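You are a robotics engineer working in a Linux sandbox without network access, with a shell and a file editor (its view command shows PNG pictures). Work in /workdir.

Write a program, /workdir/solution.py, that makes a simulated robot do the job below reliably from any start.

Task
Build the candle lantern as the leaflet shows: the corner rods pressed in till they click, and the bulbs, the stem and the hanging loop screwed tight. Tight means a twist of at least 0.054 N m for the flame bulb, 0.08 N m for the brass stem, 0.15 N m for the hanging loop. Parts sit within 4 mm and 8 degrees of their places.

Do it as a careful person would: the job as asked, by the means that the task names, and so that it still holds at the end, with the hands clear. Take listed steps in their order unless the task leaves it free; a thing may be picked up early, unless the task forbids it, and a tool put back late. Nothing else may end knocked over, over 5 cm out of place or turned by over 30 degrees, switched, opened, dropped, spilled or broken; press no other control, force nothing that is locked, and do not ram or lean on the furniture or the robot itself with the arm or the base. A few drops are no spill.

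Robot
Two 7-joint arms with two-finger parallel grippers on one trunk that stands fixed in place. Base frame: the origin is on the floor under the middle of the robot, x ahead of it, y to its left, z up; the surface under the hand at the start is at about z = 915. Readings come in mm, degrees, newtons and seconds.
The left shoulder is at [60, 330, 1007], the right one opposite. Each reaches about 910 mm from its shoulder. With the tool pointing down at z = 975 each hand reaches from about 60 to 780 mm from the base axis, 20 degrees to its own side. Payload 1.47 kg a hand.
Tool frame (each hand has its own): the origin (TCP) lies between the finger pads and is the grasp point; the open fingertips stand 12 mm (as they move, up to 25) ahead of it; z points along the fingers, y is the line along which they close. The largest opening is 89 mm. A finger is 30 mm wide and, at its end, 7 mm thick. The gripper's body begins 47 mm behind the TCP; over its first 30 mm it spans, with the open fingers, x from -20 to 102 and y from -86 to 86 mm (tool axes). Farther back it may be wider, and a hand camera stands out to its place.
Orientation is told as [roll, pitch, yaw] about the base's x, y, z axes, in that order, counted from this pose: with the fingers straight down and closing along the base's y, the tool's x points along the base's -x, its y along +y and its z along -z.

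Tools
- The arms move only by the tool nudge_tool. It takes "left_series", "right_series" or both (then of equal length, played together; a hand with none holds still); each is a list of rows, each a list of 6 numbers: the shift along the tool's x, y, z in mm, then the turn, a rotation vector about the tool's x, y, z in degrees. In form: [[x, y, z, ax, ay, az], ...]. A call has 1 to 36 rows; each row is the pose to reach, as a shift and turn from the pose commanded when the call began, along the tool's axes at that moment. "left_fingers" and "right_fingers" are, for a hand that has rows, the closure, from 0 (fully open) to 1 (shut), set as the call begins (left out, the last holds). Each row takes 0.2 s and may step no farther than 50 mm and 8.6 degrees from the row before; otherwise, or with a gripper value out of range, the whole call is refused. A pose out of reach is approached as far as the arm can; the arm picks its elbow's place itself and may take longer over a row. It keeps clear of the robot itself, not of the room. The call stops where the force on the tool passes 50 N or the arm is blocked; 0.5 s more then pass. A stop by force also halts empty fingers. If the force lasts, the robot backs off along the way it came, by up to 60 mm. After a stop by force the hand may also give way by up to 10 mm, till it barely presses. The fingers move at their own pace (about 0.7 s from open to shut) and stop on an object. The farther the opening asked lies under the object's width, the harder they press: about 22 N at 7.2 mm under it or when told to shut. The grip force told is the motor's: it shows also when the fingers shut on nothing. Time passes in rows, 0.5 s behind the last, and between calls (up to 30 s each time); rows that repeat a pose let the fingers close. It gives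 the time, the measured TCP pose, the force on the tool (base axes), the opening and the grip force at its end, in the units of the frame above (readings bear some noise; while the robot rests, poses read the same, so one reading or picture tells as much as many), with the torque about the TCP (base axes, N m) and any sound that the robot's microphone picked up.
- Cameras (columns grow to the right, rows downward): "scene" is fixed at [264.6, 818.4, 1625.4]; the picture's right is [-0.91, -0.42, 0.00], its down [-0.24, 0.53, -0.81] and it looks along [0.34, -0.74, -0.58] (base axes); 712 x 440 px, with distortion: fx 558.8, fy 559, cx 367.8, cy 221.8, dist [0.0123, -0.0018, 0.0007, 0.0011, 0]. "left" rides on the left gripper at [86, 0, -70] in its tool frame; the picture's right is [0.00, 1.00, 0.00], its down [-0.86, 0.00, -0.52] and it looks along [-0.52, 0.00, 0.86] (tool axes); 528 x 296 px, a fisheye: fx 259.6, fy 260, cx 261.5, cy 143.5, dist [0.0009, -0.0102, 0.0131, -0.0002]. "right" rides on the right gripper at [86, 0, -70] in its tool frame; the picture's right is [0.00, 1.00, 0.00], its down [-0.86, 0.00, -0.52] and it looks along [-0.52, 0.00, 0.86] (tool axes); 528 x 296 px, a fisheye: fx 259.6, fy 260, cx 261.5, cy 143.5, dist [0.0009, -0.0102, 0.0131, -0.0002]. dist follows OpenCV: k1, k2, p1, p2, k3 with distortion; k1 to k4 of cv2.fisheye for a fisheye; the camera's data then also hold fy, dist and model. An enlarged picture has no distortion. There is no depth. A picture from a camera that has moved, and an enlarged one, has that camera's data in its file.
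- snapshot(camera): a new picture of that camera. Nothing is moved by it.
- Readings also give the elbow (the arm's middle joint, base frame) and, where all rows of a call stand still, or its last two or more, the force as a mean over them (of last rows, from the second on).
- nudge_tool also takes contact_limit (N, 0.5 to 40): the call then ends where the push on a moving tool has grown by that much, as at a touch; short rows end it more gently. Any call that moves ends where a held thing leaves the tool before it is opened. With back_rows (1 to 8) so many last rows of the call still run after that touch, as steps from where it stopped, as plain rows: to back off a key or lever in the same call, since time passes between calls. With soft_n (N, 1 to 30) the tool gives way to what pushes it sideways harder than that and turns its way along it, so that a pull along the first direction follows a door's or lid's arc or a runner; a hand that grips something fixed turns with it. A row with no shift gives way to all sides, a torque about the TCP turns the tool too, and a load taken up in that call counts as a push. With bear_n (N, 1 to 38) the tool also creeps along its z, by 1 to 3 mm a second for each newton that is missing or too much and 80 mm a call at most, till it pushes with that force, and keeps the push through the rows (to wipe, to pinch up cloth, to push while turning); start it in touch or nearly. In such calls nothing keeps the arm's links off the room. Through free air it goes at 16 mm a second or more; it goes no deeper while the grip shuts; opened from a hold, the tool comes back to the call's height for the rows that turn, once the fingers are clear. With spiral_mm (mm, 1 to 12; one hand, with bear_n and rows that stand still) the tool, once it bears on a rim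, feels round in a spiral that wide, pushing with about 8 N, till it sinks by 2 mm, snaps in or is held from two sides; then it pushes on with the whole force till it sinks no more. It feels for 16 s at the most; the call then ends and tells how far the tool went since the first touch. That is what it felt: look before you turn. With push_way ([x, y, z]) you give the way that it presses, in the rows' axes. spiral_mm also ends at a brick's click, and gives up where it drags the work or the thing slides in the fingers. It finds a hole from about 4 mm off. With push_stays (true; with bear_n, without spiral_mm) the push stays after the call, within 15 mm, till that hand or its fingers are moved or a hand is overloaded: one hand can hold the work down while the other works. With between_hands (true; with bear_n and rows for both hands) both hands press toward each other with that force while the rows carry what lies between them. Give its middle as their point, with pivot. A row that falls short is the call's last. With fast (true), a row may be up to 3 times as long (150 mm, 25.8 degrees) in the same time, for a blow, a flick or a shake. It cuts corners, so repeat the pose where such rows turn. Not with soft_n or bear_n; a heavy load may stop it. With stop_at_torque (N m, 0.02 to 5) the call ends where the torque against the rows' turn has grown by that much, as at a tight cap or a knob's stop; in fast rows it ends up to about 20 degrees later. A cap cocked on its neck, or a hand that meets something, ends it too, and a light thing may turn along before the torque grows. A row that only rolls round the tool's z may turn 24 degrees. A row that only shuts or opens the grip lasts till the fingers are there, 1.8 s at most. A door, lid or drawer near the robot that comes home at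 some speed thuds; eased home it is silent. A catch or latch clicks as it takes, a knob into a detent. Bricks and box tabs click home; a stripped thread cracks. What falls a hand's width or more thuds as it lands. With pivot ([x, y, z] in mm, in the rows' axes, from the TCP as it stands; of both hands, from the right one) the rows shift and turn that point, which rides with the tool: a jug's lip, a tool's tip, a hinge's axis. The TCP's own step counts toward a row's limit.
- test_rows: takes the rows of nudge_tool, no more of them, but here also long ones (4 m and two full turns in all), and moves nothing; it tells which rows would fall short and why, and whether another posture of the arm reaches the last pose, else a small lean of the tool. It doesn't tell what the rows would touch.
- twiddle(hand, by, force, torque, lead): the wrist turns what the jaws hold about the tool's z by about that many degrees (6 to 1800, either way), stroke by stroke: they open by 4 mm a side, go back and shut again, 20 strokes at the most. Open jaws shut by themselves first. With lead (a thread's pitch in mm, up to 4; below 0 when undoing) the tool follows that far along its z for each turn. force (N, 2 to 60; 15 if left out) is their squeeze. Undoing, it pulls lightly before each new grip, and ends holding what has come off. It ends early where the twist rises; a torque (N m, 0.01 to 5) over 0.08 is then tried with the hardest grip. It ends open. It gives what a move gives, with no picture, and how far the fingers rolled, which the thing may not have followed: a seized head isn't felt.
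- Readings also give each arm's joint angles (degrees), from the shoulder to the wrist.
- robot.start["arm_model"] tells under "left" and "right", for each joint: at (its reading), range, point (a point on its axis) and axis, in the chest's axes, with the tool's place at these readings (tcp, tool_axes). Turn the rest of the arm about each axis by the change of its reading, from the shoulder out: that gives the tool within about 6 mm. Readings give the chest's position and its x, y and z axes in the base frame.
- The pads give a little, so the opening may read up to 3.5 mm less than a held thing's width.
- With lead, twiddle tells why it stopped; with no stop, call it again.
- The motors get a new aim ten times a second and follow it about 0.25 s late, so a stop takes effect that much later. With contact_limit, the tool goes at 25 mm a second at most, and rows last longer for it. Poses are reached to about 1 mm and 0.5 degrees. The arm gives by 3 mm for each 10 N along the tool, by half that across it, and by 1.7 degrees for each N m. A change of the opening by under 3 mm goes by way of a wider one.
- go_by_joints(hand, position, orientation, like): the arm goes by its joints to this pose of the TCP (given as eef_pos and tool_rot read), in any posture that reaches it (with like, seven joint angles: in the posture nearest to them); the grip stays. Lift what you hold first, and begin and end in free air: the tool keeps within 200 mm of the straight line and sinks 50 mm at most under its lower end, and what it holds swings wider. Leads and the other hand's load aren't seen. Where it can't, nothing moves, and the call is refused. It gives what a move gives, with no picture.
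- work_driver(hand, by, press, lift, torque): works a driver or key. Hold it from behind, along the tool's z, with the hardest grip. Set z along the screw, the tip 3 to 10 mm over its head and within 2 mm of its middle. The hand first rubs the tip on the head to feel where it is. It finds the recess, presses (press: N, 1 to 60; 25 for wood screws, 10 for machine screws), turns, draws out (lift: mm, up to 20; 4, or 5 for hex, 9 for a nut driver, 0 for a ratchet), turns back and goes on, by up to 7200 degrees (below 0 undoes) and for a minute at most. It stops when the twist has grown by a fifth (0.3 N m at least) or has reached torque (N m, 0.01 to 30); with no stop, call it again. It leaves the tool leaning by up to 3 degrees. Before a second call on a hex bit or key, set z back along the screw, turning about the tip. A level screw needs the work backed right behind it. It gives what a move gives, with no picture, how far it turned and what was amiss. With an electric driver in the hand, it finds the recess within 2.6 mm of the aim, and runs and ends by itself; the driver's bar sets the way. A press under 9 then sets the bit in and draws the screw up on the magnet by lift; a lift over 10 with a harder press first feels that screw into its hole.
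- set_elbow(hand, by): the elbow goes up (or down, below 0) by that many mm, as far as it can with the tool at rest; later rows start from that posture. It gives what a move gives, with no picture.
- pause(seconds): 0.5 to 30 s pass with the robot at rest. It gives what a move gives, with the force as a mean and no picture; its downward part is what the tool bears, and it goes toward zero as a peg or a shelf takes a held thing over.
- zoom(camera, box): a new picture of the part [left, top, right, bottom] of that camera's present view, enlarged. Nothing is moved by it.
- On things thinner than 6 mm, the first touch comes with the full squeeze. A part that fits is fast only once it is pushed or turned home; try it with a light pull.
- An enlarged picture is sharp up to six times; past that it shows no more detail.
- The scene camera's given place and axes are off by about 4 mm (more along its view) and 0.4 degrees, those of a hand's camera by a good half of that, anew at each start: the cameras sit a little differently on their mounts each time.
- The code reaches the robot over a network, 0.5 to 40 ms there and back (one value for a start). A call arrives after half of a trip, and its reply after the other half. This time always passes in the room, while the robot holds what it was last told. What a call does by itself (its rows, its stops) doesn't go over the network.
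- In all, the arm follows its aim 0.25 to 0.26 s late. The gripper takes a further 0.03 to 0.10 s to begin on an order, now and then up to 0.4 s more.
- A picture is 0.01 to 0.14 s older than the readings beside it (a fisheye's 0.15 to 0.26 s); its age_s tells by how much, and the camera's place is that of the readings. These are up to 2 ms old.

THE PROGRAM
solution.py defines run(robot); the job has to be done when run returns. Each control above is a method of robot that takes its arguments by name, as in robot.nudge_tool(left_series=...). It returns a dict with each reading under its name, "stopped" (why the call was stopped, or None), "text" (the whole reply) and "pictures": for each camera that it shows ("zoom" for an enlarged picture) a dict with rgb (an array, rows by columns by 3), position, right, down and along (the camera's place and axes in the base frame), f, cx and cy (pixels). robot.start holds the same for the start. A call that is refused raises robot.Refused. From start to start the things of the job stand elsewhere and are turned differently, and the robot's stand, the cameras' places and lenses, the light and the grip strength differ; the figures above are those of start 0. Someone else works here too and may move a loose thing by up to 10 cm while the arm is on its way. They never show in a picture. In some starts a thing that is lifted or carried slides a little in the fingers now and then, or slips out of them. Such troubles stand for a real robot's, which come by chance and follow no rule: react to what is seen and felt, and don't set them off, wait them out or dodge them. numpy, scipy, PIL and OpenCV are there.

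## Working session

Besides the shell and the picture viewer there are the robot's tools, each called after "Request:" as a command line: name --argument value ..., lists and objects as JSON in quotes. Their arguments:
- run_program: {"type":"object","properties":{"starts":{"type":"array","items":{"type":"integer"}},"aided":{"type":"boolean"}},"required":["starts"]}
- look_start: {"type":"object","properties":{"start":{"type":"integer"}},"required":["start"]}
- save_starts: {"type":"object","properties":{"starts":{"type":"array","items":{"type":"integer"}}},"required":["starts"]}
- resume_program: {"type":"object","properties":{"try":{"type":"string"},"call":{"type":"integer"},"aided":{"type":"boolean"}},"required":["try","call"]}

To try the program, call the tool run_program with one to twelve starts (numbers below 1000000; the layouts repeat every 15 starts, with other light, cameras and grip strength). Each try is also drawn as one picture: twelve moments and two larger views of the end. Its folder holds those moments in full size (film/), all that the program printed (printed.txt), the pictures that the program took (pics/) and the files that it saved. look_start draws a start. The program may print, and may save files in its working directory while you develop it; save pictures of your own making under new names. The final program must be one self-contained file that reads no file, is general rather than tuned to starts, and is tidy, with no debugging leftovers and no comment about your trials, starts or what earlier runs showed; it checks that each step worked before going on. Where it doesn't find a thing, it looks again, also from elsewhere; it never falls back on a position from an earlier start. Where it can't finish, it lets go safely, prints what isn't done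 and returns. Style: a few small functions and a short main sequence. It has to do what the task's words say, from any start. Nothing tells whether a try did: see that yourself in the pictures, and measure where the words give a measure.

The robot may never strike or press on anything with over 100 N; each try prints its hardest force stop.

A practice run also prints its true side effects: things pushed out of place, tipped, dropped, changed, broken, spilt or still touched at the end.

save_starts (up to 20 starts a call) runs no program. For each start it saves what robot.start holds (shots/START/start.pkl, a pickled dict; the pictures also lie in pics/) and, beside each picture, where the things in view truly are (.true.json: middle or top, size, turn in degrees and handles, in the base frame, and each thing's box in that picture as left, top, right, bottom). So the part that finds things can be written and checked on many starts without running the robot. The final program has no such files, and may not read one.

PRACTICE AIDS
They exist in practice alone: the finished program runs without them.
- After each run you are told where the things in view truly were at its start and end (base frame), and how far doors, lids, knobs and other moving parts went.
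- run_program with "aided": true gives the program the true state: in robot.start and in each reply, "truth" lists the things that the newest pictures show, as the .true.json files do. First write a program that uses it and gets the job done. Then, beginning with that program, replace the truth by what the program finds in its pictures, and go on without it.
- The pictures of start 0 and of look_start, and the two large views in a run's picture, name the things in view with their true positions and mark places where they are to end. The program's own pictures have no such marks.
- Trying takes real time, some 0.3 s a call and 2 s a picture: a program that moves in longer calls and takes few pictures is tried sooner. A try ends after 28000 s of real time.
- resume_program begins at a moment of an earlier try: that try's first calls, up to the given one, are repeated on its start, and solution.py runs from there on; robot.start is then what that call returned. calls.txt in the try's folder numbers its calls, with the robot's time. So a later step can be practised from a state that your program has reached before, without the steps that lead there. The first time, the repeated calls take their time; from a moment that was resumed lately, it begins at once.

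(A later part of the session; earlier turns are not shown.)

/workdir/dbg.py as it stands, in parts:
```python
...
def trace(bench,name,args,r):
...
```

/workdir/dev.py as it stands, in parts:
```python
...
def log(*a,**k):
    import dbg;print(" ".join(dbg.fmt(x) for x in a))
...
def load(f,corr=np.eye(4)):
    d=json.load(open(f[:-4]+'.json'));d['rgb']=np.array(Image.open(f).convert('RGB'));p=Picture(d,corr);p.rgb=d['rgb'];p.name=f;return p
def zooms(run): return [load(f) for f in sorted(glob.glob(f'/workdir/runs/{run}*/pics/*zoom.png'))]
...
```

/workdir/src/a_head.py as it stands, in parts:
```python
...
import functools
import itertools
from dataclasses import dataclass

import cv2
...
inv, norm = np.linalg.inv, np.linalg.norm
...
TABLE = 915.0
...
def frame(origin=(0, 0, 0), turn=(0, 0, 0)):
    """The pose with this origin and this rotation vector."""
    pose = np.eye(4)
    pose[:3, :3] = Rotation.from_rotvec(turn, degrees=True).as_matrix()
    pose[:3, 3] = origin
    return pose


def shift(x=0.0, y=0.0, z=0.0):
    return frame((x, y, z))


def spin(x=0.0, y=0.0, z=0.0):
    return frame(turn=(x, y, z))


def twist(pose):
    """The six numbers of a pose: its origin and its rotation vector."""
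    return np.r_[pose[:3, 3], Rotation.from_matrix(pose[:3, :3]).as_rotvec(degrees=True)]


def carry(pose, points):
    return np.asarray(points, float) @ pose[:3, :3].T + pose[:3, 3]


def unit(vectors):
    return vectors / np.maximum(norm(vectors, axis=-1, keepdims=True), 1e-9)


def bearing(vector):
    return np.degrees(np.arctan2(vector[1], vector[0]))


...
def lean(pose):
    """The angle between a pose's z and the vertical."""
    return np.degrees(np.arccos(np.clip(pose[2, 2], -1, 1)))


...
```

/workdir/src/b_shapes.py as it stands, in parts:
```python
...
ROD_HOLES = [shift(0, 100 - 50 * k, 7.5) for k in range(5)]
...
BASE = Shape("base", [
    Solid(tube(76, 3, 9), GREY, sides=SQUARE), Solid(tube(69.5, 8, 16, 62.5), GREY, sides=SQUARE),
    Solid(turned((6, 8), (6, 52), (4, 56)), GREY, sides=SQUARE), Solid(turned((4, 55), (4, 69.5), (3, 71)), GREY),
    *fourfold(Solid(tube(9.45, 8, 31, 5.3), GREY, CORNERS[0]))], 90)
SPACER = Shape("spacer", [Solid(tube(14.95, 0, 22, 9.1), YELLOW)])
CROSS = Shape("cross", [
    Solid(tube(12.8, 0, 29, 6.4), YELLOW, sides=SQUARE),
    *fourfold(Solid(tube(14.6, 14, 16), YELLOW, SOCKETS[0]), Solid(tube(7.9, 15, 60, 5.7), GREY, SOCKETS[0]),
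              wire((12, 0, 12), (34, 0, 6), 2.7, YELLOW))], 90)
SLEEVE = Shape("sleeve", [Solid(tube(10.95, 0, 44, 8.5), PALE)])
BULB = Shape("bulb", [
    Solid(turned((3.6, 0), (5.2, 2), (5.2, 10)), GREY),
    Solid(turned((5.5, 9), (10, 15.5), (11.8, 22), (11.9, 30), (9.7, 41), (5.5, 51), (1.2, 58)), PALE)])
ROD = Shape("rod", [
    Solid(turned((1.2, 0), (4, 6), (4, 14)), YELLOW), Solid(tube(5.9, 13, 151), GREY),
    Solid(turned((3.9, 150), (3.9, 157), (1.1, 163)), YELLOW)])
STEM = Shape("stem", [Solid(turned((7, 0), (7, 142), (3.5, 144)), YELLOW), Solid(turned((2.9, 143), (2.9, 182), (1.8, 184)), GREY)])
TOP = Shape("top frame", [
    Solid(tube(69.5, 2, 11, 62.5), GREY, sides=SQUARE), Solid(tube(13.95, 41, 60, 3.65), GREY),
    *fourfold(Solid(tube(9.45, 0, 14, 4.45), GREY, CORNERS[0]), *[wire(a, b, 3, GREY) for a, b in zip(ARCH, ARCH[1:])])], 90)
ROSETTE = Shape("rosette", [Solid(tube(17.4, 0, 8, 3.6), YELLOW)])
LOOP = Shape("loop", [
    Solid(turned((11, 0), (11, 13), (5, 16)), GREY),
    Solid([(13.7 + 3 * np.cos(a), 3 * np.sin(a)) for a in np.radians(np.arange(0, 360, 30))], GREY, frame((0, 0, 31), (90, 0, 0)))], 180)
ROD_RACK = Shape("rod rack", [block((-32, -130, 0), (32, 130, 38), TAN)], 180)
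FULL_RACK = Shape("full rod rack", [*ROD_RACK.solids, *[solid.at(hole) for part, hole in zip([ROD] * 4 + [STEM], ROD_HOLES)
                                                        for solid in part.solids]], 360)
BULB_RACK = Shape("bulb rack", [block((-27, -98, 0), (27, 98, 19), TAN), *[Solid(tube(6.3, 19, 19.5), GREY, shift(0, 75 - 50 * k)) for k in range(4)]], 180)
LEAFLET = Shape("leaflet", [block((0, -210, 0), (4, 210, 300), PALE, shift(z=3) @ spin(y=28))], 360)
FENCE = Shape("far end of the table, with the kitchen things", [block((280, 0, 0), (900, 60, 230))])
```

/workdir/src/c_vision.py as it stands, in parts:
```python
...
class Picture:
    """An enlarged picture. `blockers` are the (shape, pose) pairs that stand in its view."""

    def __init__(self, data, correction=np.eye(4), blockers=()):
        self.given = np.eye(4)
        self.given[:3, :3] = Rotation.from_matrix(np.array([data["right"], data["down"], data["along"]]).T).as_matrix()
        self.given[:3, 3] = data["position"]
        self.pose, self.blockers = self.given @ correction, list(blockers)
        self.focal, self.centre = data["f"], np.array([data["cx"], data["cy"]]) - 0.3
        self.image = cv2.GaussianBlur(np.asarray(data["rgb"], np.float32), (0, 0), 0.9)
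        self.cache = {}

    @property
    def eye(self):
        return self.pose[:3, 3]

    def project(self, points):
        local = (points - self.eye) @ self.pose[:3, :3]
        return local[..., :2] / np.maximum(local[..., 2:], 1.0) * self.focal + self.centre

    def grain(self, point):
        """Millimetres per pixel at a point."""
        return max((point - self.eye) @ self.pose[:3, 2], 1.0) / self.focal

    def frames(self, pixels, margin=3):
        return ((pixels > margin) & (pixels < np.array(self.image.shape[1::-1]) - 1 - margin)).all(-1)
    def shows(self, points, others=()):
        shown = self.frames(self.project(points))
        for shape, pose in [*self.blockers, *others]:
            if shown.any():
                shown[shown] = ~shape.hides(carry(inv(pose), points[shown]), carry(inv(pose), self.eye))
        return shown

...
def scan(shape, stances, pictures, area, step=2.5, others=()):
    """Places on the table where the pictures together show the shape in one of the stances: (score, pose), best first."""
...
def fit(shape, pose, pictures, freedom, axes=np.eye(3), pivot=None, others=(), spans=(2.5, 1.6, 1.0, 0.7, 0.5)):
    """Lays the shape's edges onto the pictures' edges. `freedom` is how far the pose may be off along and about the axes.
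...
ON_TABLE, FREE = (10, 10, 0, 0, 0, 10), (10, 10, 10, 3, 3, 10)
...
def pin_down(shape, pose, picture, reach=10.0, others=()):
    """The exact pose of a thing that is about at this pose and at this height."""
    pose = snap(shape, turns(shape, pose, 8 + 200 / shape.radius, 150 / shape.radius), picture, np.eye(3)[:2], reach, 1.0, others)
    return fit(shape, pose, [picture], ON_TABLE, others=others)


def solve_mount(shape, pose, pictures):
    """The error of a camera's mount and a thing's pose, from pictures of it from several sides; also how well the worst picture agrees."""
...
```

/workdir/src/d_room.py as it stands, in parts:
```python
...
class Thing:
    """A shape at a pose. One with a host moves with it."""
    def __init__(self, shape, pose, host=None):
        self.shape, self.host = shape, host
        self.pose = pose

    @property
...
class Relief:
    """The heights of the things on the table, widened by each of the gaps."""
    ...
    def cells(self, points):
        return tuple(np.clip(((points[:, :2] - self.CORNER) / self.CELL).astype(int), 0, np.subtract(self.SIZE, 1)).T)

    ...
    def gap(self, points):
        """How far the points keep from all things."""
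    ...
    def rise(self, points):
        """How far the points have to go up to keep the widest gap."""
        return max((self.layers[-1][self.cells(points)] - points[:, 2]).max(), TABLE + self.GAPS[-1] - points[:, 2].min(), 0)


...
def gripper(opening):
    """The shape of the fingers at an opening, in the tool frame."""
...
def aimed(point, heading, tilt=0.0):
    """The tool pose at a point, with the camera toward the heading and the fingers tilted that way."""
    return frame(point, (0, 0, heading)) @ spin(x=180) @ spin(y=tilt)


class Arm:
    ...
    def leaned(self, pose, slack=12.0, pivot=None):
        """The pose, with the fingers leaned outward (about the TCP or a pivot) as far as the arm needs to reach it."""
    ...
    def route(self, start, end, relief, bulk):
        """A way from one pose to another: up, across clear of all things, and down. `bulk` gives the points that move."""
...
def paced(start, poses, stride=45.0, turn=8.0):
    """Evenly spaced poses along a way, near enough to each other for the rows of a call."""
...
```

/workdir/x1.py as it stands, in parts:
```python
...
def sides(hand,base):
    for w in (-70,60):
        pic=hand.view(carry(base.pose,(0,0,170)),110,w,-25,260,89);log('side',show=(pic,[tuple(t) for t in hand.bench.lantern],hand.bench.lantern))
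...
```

```bash
cd /workdir && cp -r src src_old && python3 - <<'E'
import re
def sub(f,a,b,n=1):
    s=open(f).read();assert s.count(a)>=1,(f,a);open(f,'w').write(s.replace(a,b) if n==0 else s.replace(a,b,n))
sub('src/a_head.py','import itertools\n','import itertools\nimport re\n')
sub('src/c_vision.py','''    def __init__(self, data, correction=np.eye(4), blockers=()):
        self.given = np.eye(4)
        self.given[:3, :3] = Rotation.from_matrix(np.array([data["right"], data["down"], data["along"]]).T).as_matrix()
        self.given[:3, 3] = data["position"]
        self.pose, self.blockers = self.given @ correction, list(blockers)
''','''    def __init__(self, data, blockers=()):
        self.given = np.eye(4)
        self.given[:3, :3] = Rotation.from_matrix(np.array([data["right"], data["down"], data["along"]]).T).as_matrix()
        self.given[:3, 3] = data["position"]
        self.pose, self.blockers = self.given, list(blockers)
''')
sub('dev.py','p=Picture(d,corr);','p=Picture(d);p.pose=p.given@corr;')
sub('src/d_room.py','''        self.shape, self.host = shape, host
        self.pose = pose
''','''        self.shape, self.host, self.failed_grasps = shape, host, []
        self.pose = pose
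''')
sub('src/d_room.py','''    @property
    def root(self):''','''    @property
    def lying(self):
        return lean(self.pose) > 30

    @property
    def root(self):''')
sub('src/d_room.py','''        """How far the points have to go up to keep the widest gap."""
        return max((self.layers[-1][self.cells(points)] - points[:, 2]).max(), TABLE + self.GAPS[-1] - points[:, 2].min(), 0)''',
'''        """How far the points have to go up to keep the widest gap, and to pass over any small part that is not known."""
        return max((self.layers[-1][self.cells(points)] - points[:, 2]).max(), TABLE + 78 - points[:, 2].min(), 0)''')
E
cat > src/e_hand.py <<'E'


# ---------------------------------------------------------------- hands

class Trouble(Exception):
    """A step did not work. `missing` is a thing that has to be looked for."""

    def __init__(self, text, missing=None):
        super().__init__(text)
        self.missing = missing


CAMERA = frame((86, 0, -70)) @ spin(y=-31.2) @ spin(z=90)
LENS_SIZE = np.array([528, 296])


class Hand(Arm):
    """An arm with its gripper and its camera. `load` is the thing it holds, with its pose in the tool frame, and `origin`
    that thing where it was taken. `mount` and `level` correct the camera's place and the arm's readings of height."""

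    def __init__(self, bench, side):
        super().__init__(np.add(bench.reading["arm_model"][side]["point"][0], bench.reading["chest position"]))
        self.bench, self.side, self.mount, self.level = bench, side, np.eye(4), np.eye(4)
        self.aim, self.load, self.origin = self.pose, None, None
        given = bench.reading["pictures"][side]
        self.lens, self.lens_centre = given["f"], np.array([given["cx"], given["cy"]])

    def read(self, name):
        return np.array(self.bench.reading[f"{self.side}_{name}"], float)

    @property
    def pose(self):
        pose = frame(self.read("eef_pos"))
        pose[:3, :3] = Rotation.from_euler("xyz", self.read("tool_rot"), degrees=True).as_matrix() * (-1, 1, -1)
        return self.level @ pose

    @property
    def opening(self):
        return float(self.read("opening"))

    def act(self, name, **arguments):
        """Uses one of the robot's own controls on this hand."""
        reply = self.bench.call(name, hand=self.side, **arguments)
        self.aim = self.pose
        return reply

    def follow(self, poses, opening=None, **options):
        """Plays the poses as rows; tells why the hand stopped, if it did."""
        if opening is not None:
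            options[f"{self.side}_fingers"] = float(np.interp(opening, (0, 12.7, 31.2, 52.7, 89), (1, 0.85, 0.65, 0.4, 0)))
        for part in np.array_split(np.array(poses), (len(poses) + 35) // 36):
            rows = [twist(inv(self.aim) @ pose).tolist() for pose in part]
            reply = self.bench.call("nudge_tool", **{f"{self.side}_series": rows}, **options)
            miss, yielding = twist(inv(part[-1]) @ self.pose), "bear_n" in options
            stop = reply["stopped"] or ("it fell short" if norm(miss) > 8 and not yielding else None)
            self.aim = self.pose if stop or yielding else part[-1] @ frame(0.4 * miss[:3], 0.2 * miss[3:])
            if stop:
                break
        return stop

    def slide(self, goal, stride=45.0, **options):
        return self.follow(paced(self.aim, [goal], stride), **options)

    def settle(self, goal, tries=3):
        for _ in range(tries):
            if norm((self.pose - goal)[:3, 3] * (1, 1, 0.4)) < 0.8 and norm(twist(inv(goal) @ self.pose)[3:]) < 0.6:
                break
            self.slide(goal, 20)

    def descend(self, goal, force=5.0, stride=5.0):
        """Moves gently toward a pose till it meets something; gives how far above the pose it ends."""
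        self.slide(goal, stride, contact_limit=force)
        return self.pose[2, 3] - goal[2, 3]

    def press(self, force, rows, **options):
        """Pushes straight down with a force."""
        self.follow([self.aim] * rows, bear_n=force, push_way=(-self.aim[2, :3]).tolist(), **options)

    def lift(self, height, stride=20.0):
        self.slide(self.leaned(shift(z=height) @ self.aim, 4), stride)

    def grip(self, opening):
        self.follow([self.aim] * 2, opening)

    def travel(self, goal, opening=None):
        """Goes to a pose over all that stands on the table."""
        def bulk(pose):
            held = [carry(pose @ self.load.pose, self.load.shape.cloud)] if self.load else []
            return np.concatenate([self.bulk(pose, max(self.opening, opening or 0)), *held])

        self.bench.clear_for(self)
        stop = self.follow(paced(self.aim, self.route(self.aim, goal, Relief(self.bench.things), bulk)) + [goal], opening)
        if abs(self.read("joint angles")[2]) > 20:
            self.act("set_elbow", by=200)
        if stop:
            raise Trouble(f"the {self.side} hand was stopped on its way: {stop}")

    def park(self):
        """Goes up and aside, out of the other hand's way."""
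        side = np.sign(self.shoulder[1])
        goal = aimed(self.shoulder + (230, 150 * side, 250), 30 * side)
        if norm(goal[:3, 3] - self.pose[:3, 3]) > 20:
            self.bench.at_work = self
            self.travel(goal)

    def look(self, point, radius):
        """An enlarged picture of a ball round a point."""
        x, y, z = carry(inv(self.pose @ CAMERA), point)
        middle = self.lens_centre + self.lens * np.arctan2(np.hypot(x, y), z) * unit(np.array([x, y]))
        middle, half = np.clip(middle, 25, LENS_SIZE - 25), self.lens * np.arctan(radius / norm([x, y, z]))
        box = np.clip([middle - half, middle + half], 0, LENS_SIZE).astype(int)
        data = self.bench.call("zoom", camera=self.side, box=box.ravel().tolist())["pictures"]["zoom"]
        picture = Picture(data, [(gripper(round(self.opening)), self.pose)])
        picture.hand, picture.pose = self, self.level @ picture.given @ self.mount
        return picture

    def view(self, point, radius, winding, tilt, distance, aside=0.0):
        """Brings the camera of the empty hand to a distance from a point, or as near as there is room, and takes a picture."""
        point, relief = np.array(point, float), Relief(self.bench.things)
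        heading = bearing(point - self.shoulder) + winding
        for distance in range(distance, distance + 300, 20):
            camera = carry(aimed((0, 0, 0), heading, tilt) @ CAMERA, (aside, 0, distance))
            goal = self.leaned(aimed(point - camera, heading, tilt), pivot=point)
            if not relief.rise(self.bulk(goal, 89)):
                break
        self.travel(goal, 89)
        return self.look(point, radius)


class Bench:
    """The robot and what is known of the table: fixtures, loose parts and the lantern as far as it is built."""

    def __init__(self, robot):
        self.robot, self.reading, self.clicks = robot, dict(robot.start), 0
        self.fixtures, self.loose, self.lantern = [], [], []
        self.hands, self.at_work = [Hand(self, "left"), Hand(self, "right")], None

    @property
    def things(self):
        return self.fixtures + self.loose + self.lantern

    def besides(self, *things):
        return [thing for thing in self.things if thing not in things]

    def stock(self, shape):
        return [thing for thing in self.loose if thing.shape is shape]

    def built(self, shape):
        return [thing for thing in self.lantern if thing.shape is shape]

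    def nearest(self, point):
        return min(self.hands, key=lambda hand: norm(hand.shoulder - point))

    def call(self, name, **arguments):
        try:
            reply = getattr(self.robot, name)(**arguments)
        except self.robot.Refused as refusal:
            raise Trouble(f"the robot refused {name}: {refusal}") from refusal
        self.reading.update(reply)
        self.clicks += bool(re.search("heard:.*(snap|click)", reply["text"]))
        trace(self, name, arguments, reply)  #DBG
        return reply

    def clear_for(self, hand):
        """Makes the room over the table free for one hand."""
        if self.at_work is not hand:
            self.hands[hand is self.hands[0]].park()
            self.at_work = hand
E
cat > src/f_find.py <<'E'


# ---------------------------------------------------------------- finding things

AREA = np.array([(270.0, 860.0), (-450.0, 600.0)])
SURVEY = {"left": ((410, 50, 125), (690, 50, 125), (690, 360, 125), (410, 360, 100), (410, 360, -100), (690, 360, -125)),
          "right": ((410, -260, -100), (690, -260, -125), (690, 50, -125), (410, 50, -125), (410, -260, 100), (690, -260, 125))}
SMALL_PARTS = [SPACER, *[SLEEVE] * 4, *[BULB] * 4, ROSETTE, LOOP]
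LYING = {SLEEVE: 90, BULB: 96, SPACER: 90, LOOP: 97, ROD: 90, STEM: 90}


def survey(bench):
    """Pictures of the whole table, each place from several sides."""
    return [hand.view((x, y, TABLE + 10), 220, winding, 0, 440) for hand in bench.hands for x, y, winding in SURVEY[hand.side]]


def resting(shape, tilt):
    """The shape tipped by an angle, at rest on the plane z = 0 with its middle over the origin."""
    pose = spin(y=tilt) @ shift(z=-shape.middle[2])
    return shift(z=-carry(pose, shape.cloud)[:, 2].min()) @ pose if tilt else np.eye(4)


def stances(shape, tilt, step, within=180):
    """The shape at rest in a tilt, turned about the vertical in steps that move its rim by about two of `step`."""
    period = min(360 if tilt else shape.period, 2 * within)
    count = max(1, int(period * np.radians(shape.radius) / (2.2 * step)))
    return [spin(z=period * (k / count - 0.5)) @ resting(shape, tilt) for k in range(count)]


def confirm(shape, pose, pictures, others, freedom=ON_TABLE):
    """The pose that the pictures agree on, and how well they show the shape there."""
    probes = carry(pose, shape.skin[::8])
    views = [picture for picture in pictures if picture.shows(probes, others).mean() > 0.5]
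    if not views:
        return pose, 0.0
    pose = fit(shape, pose, views, freedom, others=others, spans=(6, 4, 2.5, 1.5))[0]
    shares = sorted(fit(shape, pose, [view], (2, 2, 0, 0, 0, 2), others=others, spans=(3, 2, 1.2))[1] for view in views)
    return pose, 0.5 * shares[-1] + 0.5 * sum(shares) / (len(shares) + 0.2)


def find_large(shape, pictures, others, area=AREA, step=6.0, within=180):
    """The one thing of a large shape, or None."""
    found = scan(shape, stances(shape, 0, step, within), pictures, area, step, others)
    found = [(score, *confirm(shape, pose, pictures, others)) for score, pose in found[:3] if score > 0.7 * found[0][0]]
    score, pose, share = max(found, key=lambda item: item[0] + item[2], default=(0, None, 0))
    log("large", shape.name, round(score, 2), round(share, 2), pose)  #DBG
    return Thing(shape, pose) if score + share > 0.8 else None


def sightings(shape, tilt, pictures, others, area, count):
    """The best places for a shape at rest in one tilt, clear of the other things: (merit, thing)."""
    relief, result = Relief(others), []
    found = scan(shape, stances(shape, tilt, 2.5), pictures, area, 2.5, others)
    for score, pose in [item for item in found if relief.top(carry(item[1], shape.middle)) < TABLE + 12][:count]:
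        pose, share = confirm(shape, pose, pictures, others, (10, 10, 4 * (tilt > 0), 0, 0, 10))
        result.append((score + share - 0.1 * (tilt > 0), Thing(shape, pose)))
    return result


def inspect(bench, thing, others):
    """Looks at a doubtful or lying thing from two sides and from close by; tells whether it is there."""
    shape, hand = thing.shape, bench.nearest(thing.middle)
    pictures = [hand.view(thing.middle, shape.radius + 25, winding, 0, 200) for winding in (55, -55)]
    floor = carry(thing.pose, shape.cloud)[:, 2].min() - TABLE
    guesses = [shift(z=height - floor) @ thing.pose for height in (range(0, 25, 4) if thing.lying else [0])]
    freedom = (3, 3, 3, 2, 2, 3) if thing.lying else (3, 3, 1.5, 0, 0, 3)
    pose, share = max((fit(shape, pin_down(shape, guess, pictures[0], 14, others)[0], pictures, freedom, others=others) for guess in guesses),
                      key=lambda item: item[1])
    log("inspect", shape.name, pose, round(share, 2), show=(pictures[1], [(shape, pose)]))  #DBG
    thing.pose = pose
    return share > 0.55


def choose(seen, wanted, accept):
    """The best of the sightings that are accepted: no two in one place, and of each shape at most as many as `wanted` lists."""
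    chosen, wanted = [], list(wanted)
    for merit, thing in sorted(seen, key=lambda item: -item[0]):
        if thing.shape in wanted and all(norm(thing.middle - other.middle) > 20 for other in chosen) and accept(merit, thing):
            wanted.remove(thing.shape)
            chosen.append(thing)
    return chosen


def find_small(bench, wanted, pictures, others, area=AREA):
    """Loose parts on the table, standing or lying."""
    seen = [item for shape in set(wanted) for item in sightings(shape, 0, pictures, others, area, wanted.count(shape) + 4)]
    sure = choose(seen, wanted, lambda merit, _: merit > 1.2)
    for shape in set(wanted) & set(LYING):
        if missing := wanted.count(shape) - sum(thing.shape is shape for thing in sure):
            seen += sightings(shape, LYING[shape], pictures, others, area, missing + 5)
    log("small", [(thing.shape.name, round(merit, 2), *thing.middle[:2].round(), round(lean(thing.pose))) for merit, thing in sorted(seen, key=lambda item: -item[0]) if merit > 0.7][:14])  #DBG
    return choose(seen, wanted, lambda merit, thing: (merit > 1.2 and not thing.lying) or (merit > 0.7 and inspect(bench, thing, others)))


def search(bench, thing):
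    """Finds a thing that is not where it was, first round that place and then on the whole table; tells whether it did."""
    def find(pictures, area):
        if thing.shape in (BASE, CROSS, TOP):
            return find_large(thing.shape, pictures, others, area)
        return next(iter(find_small(bench, [thing.shape], pictures, others, area)), None)

    place, others = np.r_[thing.middle[:2], TABLE + 10], [other for other in bench.besides(thing) if other.root is not thing]
    near = [bench.nearest(place).view(place, 140 + thing.shape.radius, winding, 0, 380) for winding in (110, 0, -110)]
    found = find(near, place[:2, None] + (-130, 130)) or find(survey(bench), AREA)
    if found:
        alike = [found.pose @ spin(z=turn) for turn in range(0, 360, thing.shape.period or 360)]
        thing.pose = max(alike, key=lambda pose: pose[:3, 0] @ thing.pose[:3, 0])
    return bool(found)


def supply(bench, shape):
    """The loose parts of a shape; where none is known, the table is searched for one."""
    if not bench.stock(shape):
        bench.loose += find_small(bench, [shape], survey(bench), bench.things)
    if not bench.stock(shape):
        raise Trouble(f"no {shape.name} was found")
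    return bench.stock(shape)


def calibrate(hand, thing):
    """Measures, on a large thing, how the hand's camera sits on its mount and how high the table reads."""
    pictures = [hand.view(thing.middle, thing.shape.radius + 10, winding, tilt, distance, aside) for winding, tilt, distance, aside
                in ((100, 0, 240, 0), (40, 25, 280, -70), (0, 10, 190, 0), (-50, -5, 290, 70), (-100, 15, 220, 0))]
    mount, pose, agreement = solve_mount(thing.shape, thing.pose, pictures)
    log("mount", hand.side, twist(mount), pose, round(agreement, 2))  #DBG
    if agreement > 0.5:
        hand.mount, hand.level = mount, shift(z=TABLE - pose[2, 3])
        hand.aim, thing.pose = hand.pose, frame((*pose[:2, 3], TABLE), (0, 0, bearing(pose[:3, 0])))
    return agreement > 0.5


def find_large_things(bench, pictures):
    """Finds the leaflet, the racks and the large parts."""
    wide = [hand.view((830, 130, TABLE + 90), 420, winding, -15, 520) for hand, winding in zip(bench.hands[::-1], (-140, 140))]
    found = [find_large(LEAFLET, wide, [], ((680, 940), (-150, 450)), 8, 30)]
    for shape, within in ((BASE, 180), (FULL_RACK, 40), (CROSS, 180), (TOP, 180), (BULB_RACK, 40)):
        found.append(find_large(shape, pictures, [thing for thing in found if thing], within=within))
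    if None in found[:5]:
        raise Trouble("the leaflet, the rod rack and the large parts were not all found")
    leaflet, base, rack, cross, top, bulb_rack = found
    fence = Thing(FENCE, shift(0, max(cross.middle[1], top.middle[1]) + 170, TABLE))
    bench.fixtures = [leaflet, fence, Thing(ROD_RACK, rack.pose), *[bulb_rack] * bool(bulb_rack)]
    bench.loose = [base, cross, top, *[Thing(shape, rack.pose @ hole) for shape, hole in zip([ROD] * 4 + [STEM], ROD_HOLES)]]


def take_stock(bench):
    """Finds everything on the table and calibrates both cameras."""
    pictures = survey(bench)
    find_large_things(bench, pictures)
    base, _, top = bench.loose[:3]
    as_pictured = [Thing(*thing) for thing in bench.things]
    for hand in bench.hands[::-1]:
        if not (calibrate(hand, base) or any(search(bench, thing) and calibrate(hand, thing) for thing in (base, top, base))):
            raise Trouble(f"the {hand.side} camera could not be calibrated")
    for picture in pictures:
        picture.pose = picture.hand.level @ picture.given @ picture.hand.mount
    for thing in bench.besides(base, top)[2:]:
        thing.pose = confirm(thing.shape, thing.pose, pictures, bench.besides(thing), (4, 4, 0, 0, 0, 2))[0]
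    bench.loose += find_small(bench, SMALL_PARTS, pictures, as_pictured)
E
rm src/g_bench.py; grep -h " large " runs/01[6-9]*/log.txt 2>/dev/null | awk '{n=NF; for(i=4;i<=NF;i++) if($i ~ /^0/){print $4,$5,$i+$(i+1);break}}' | sort -k3 -n | awk '$3<1.15' | sort | uniq -c | head -20
```

```text
      1 base 0.54 1.05
      1 base 0.55 1.07
      1 cross 0.44 1.05
      1 cross 0.45 1.11
      1 cross 0.46 1.14
      1 cross 0.48 1.12
      1 cross 0.51 1.11
      1 full rod 1.05
      1 leaflet 0.47 1.04
      1 leaflet 0.5 1.05
      1 leaflet 0.51 1.11
      2 leaflet 0.53 1.12
      1 leaflet 0.53 1.13
      1 top frame 0.87
      1 top frame 0.9
      1 top frame 0.99
      1 top frame 1.07
      2 top frame 1.11
      1 top frame 1.12
      1 top frame 1.13
```

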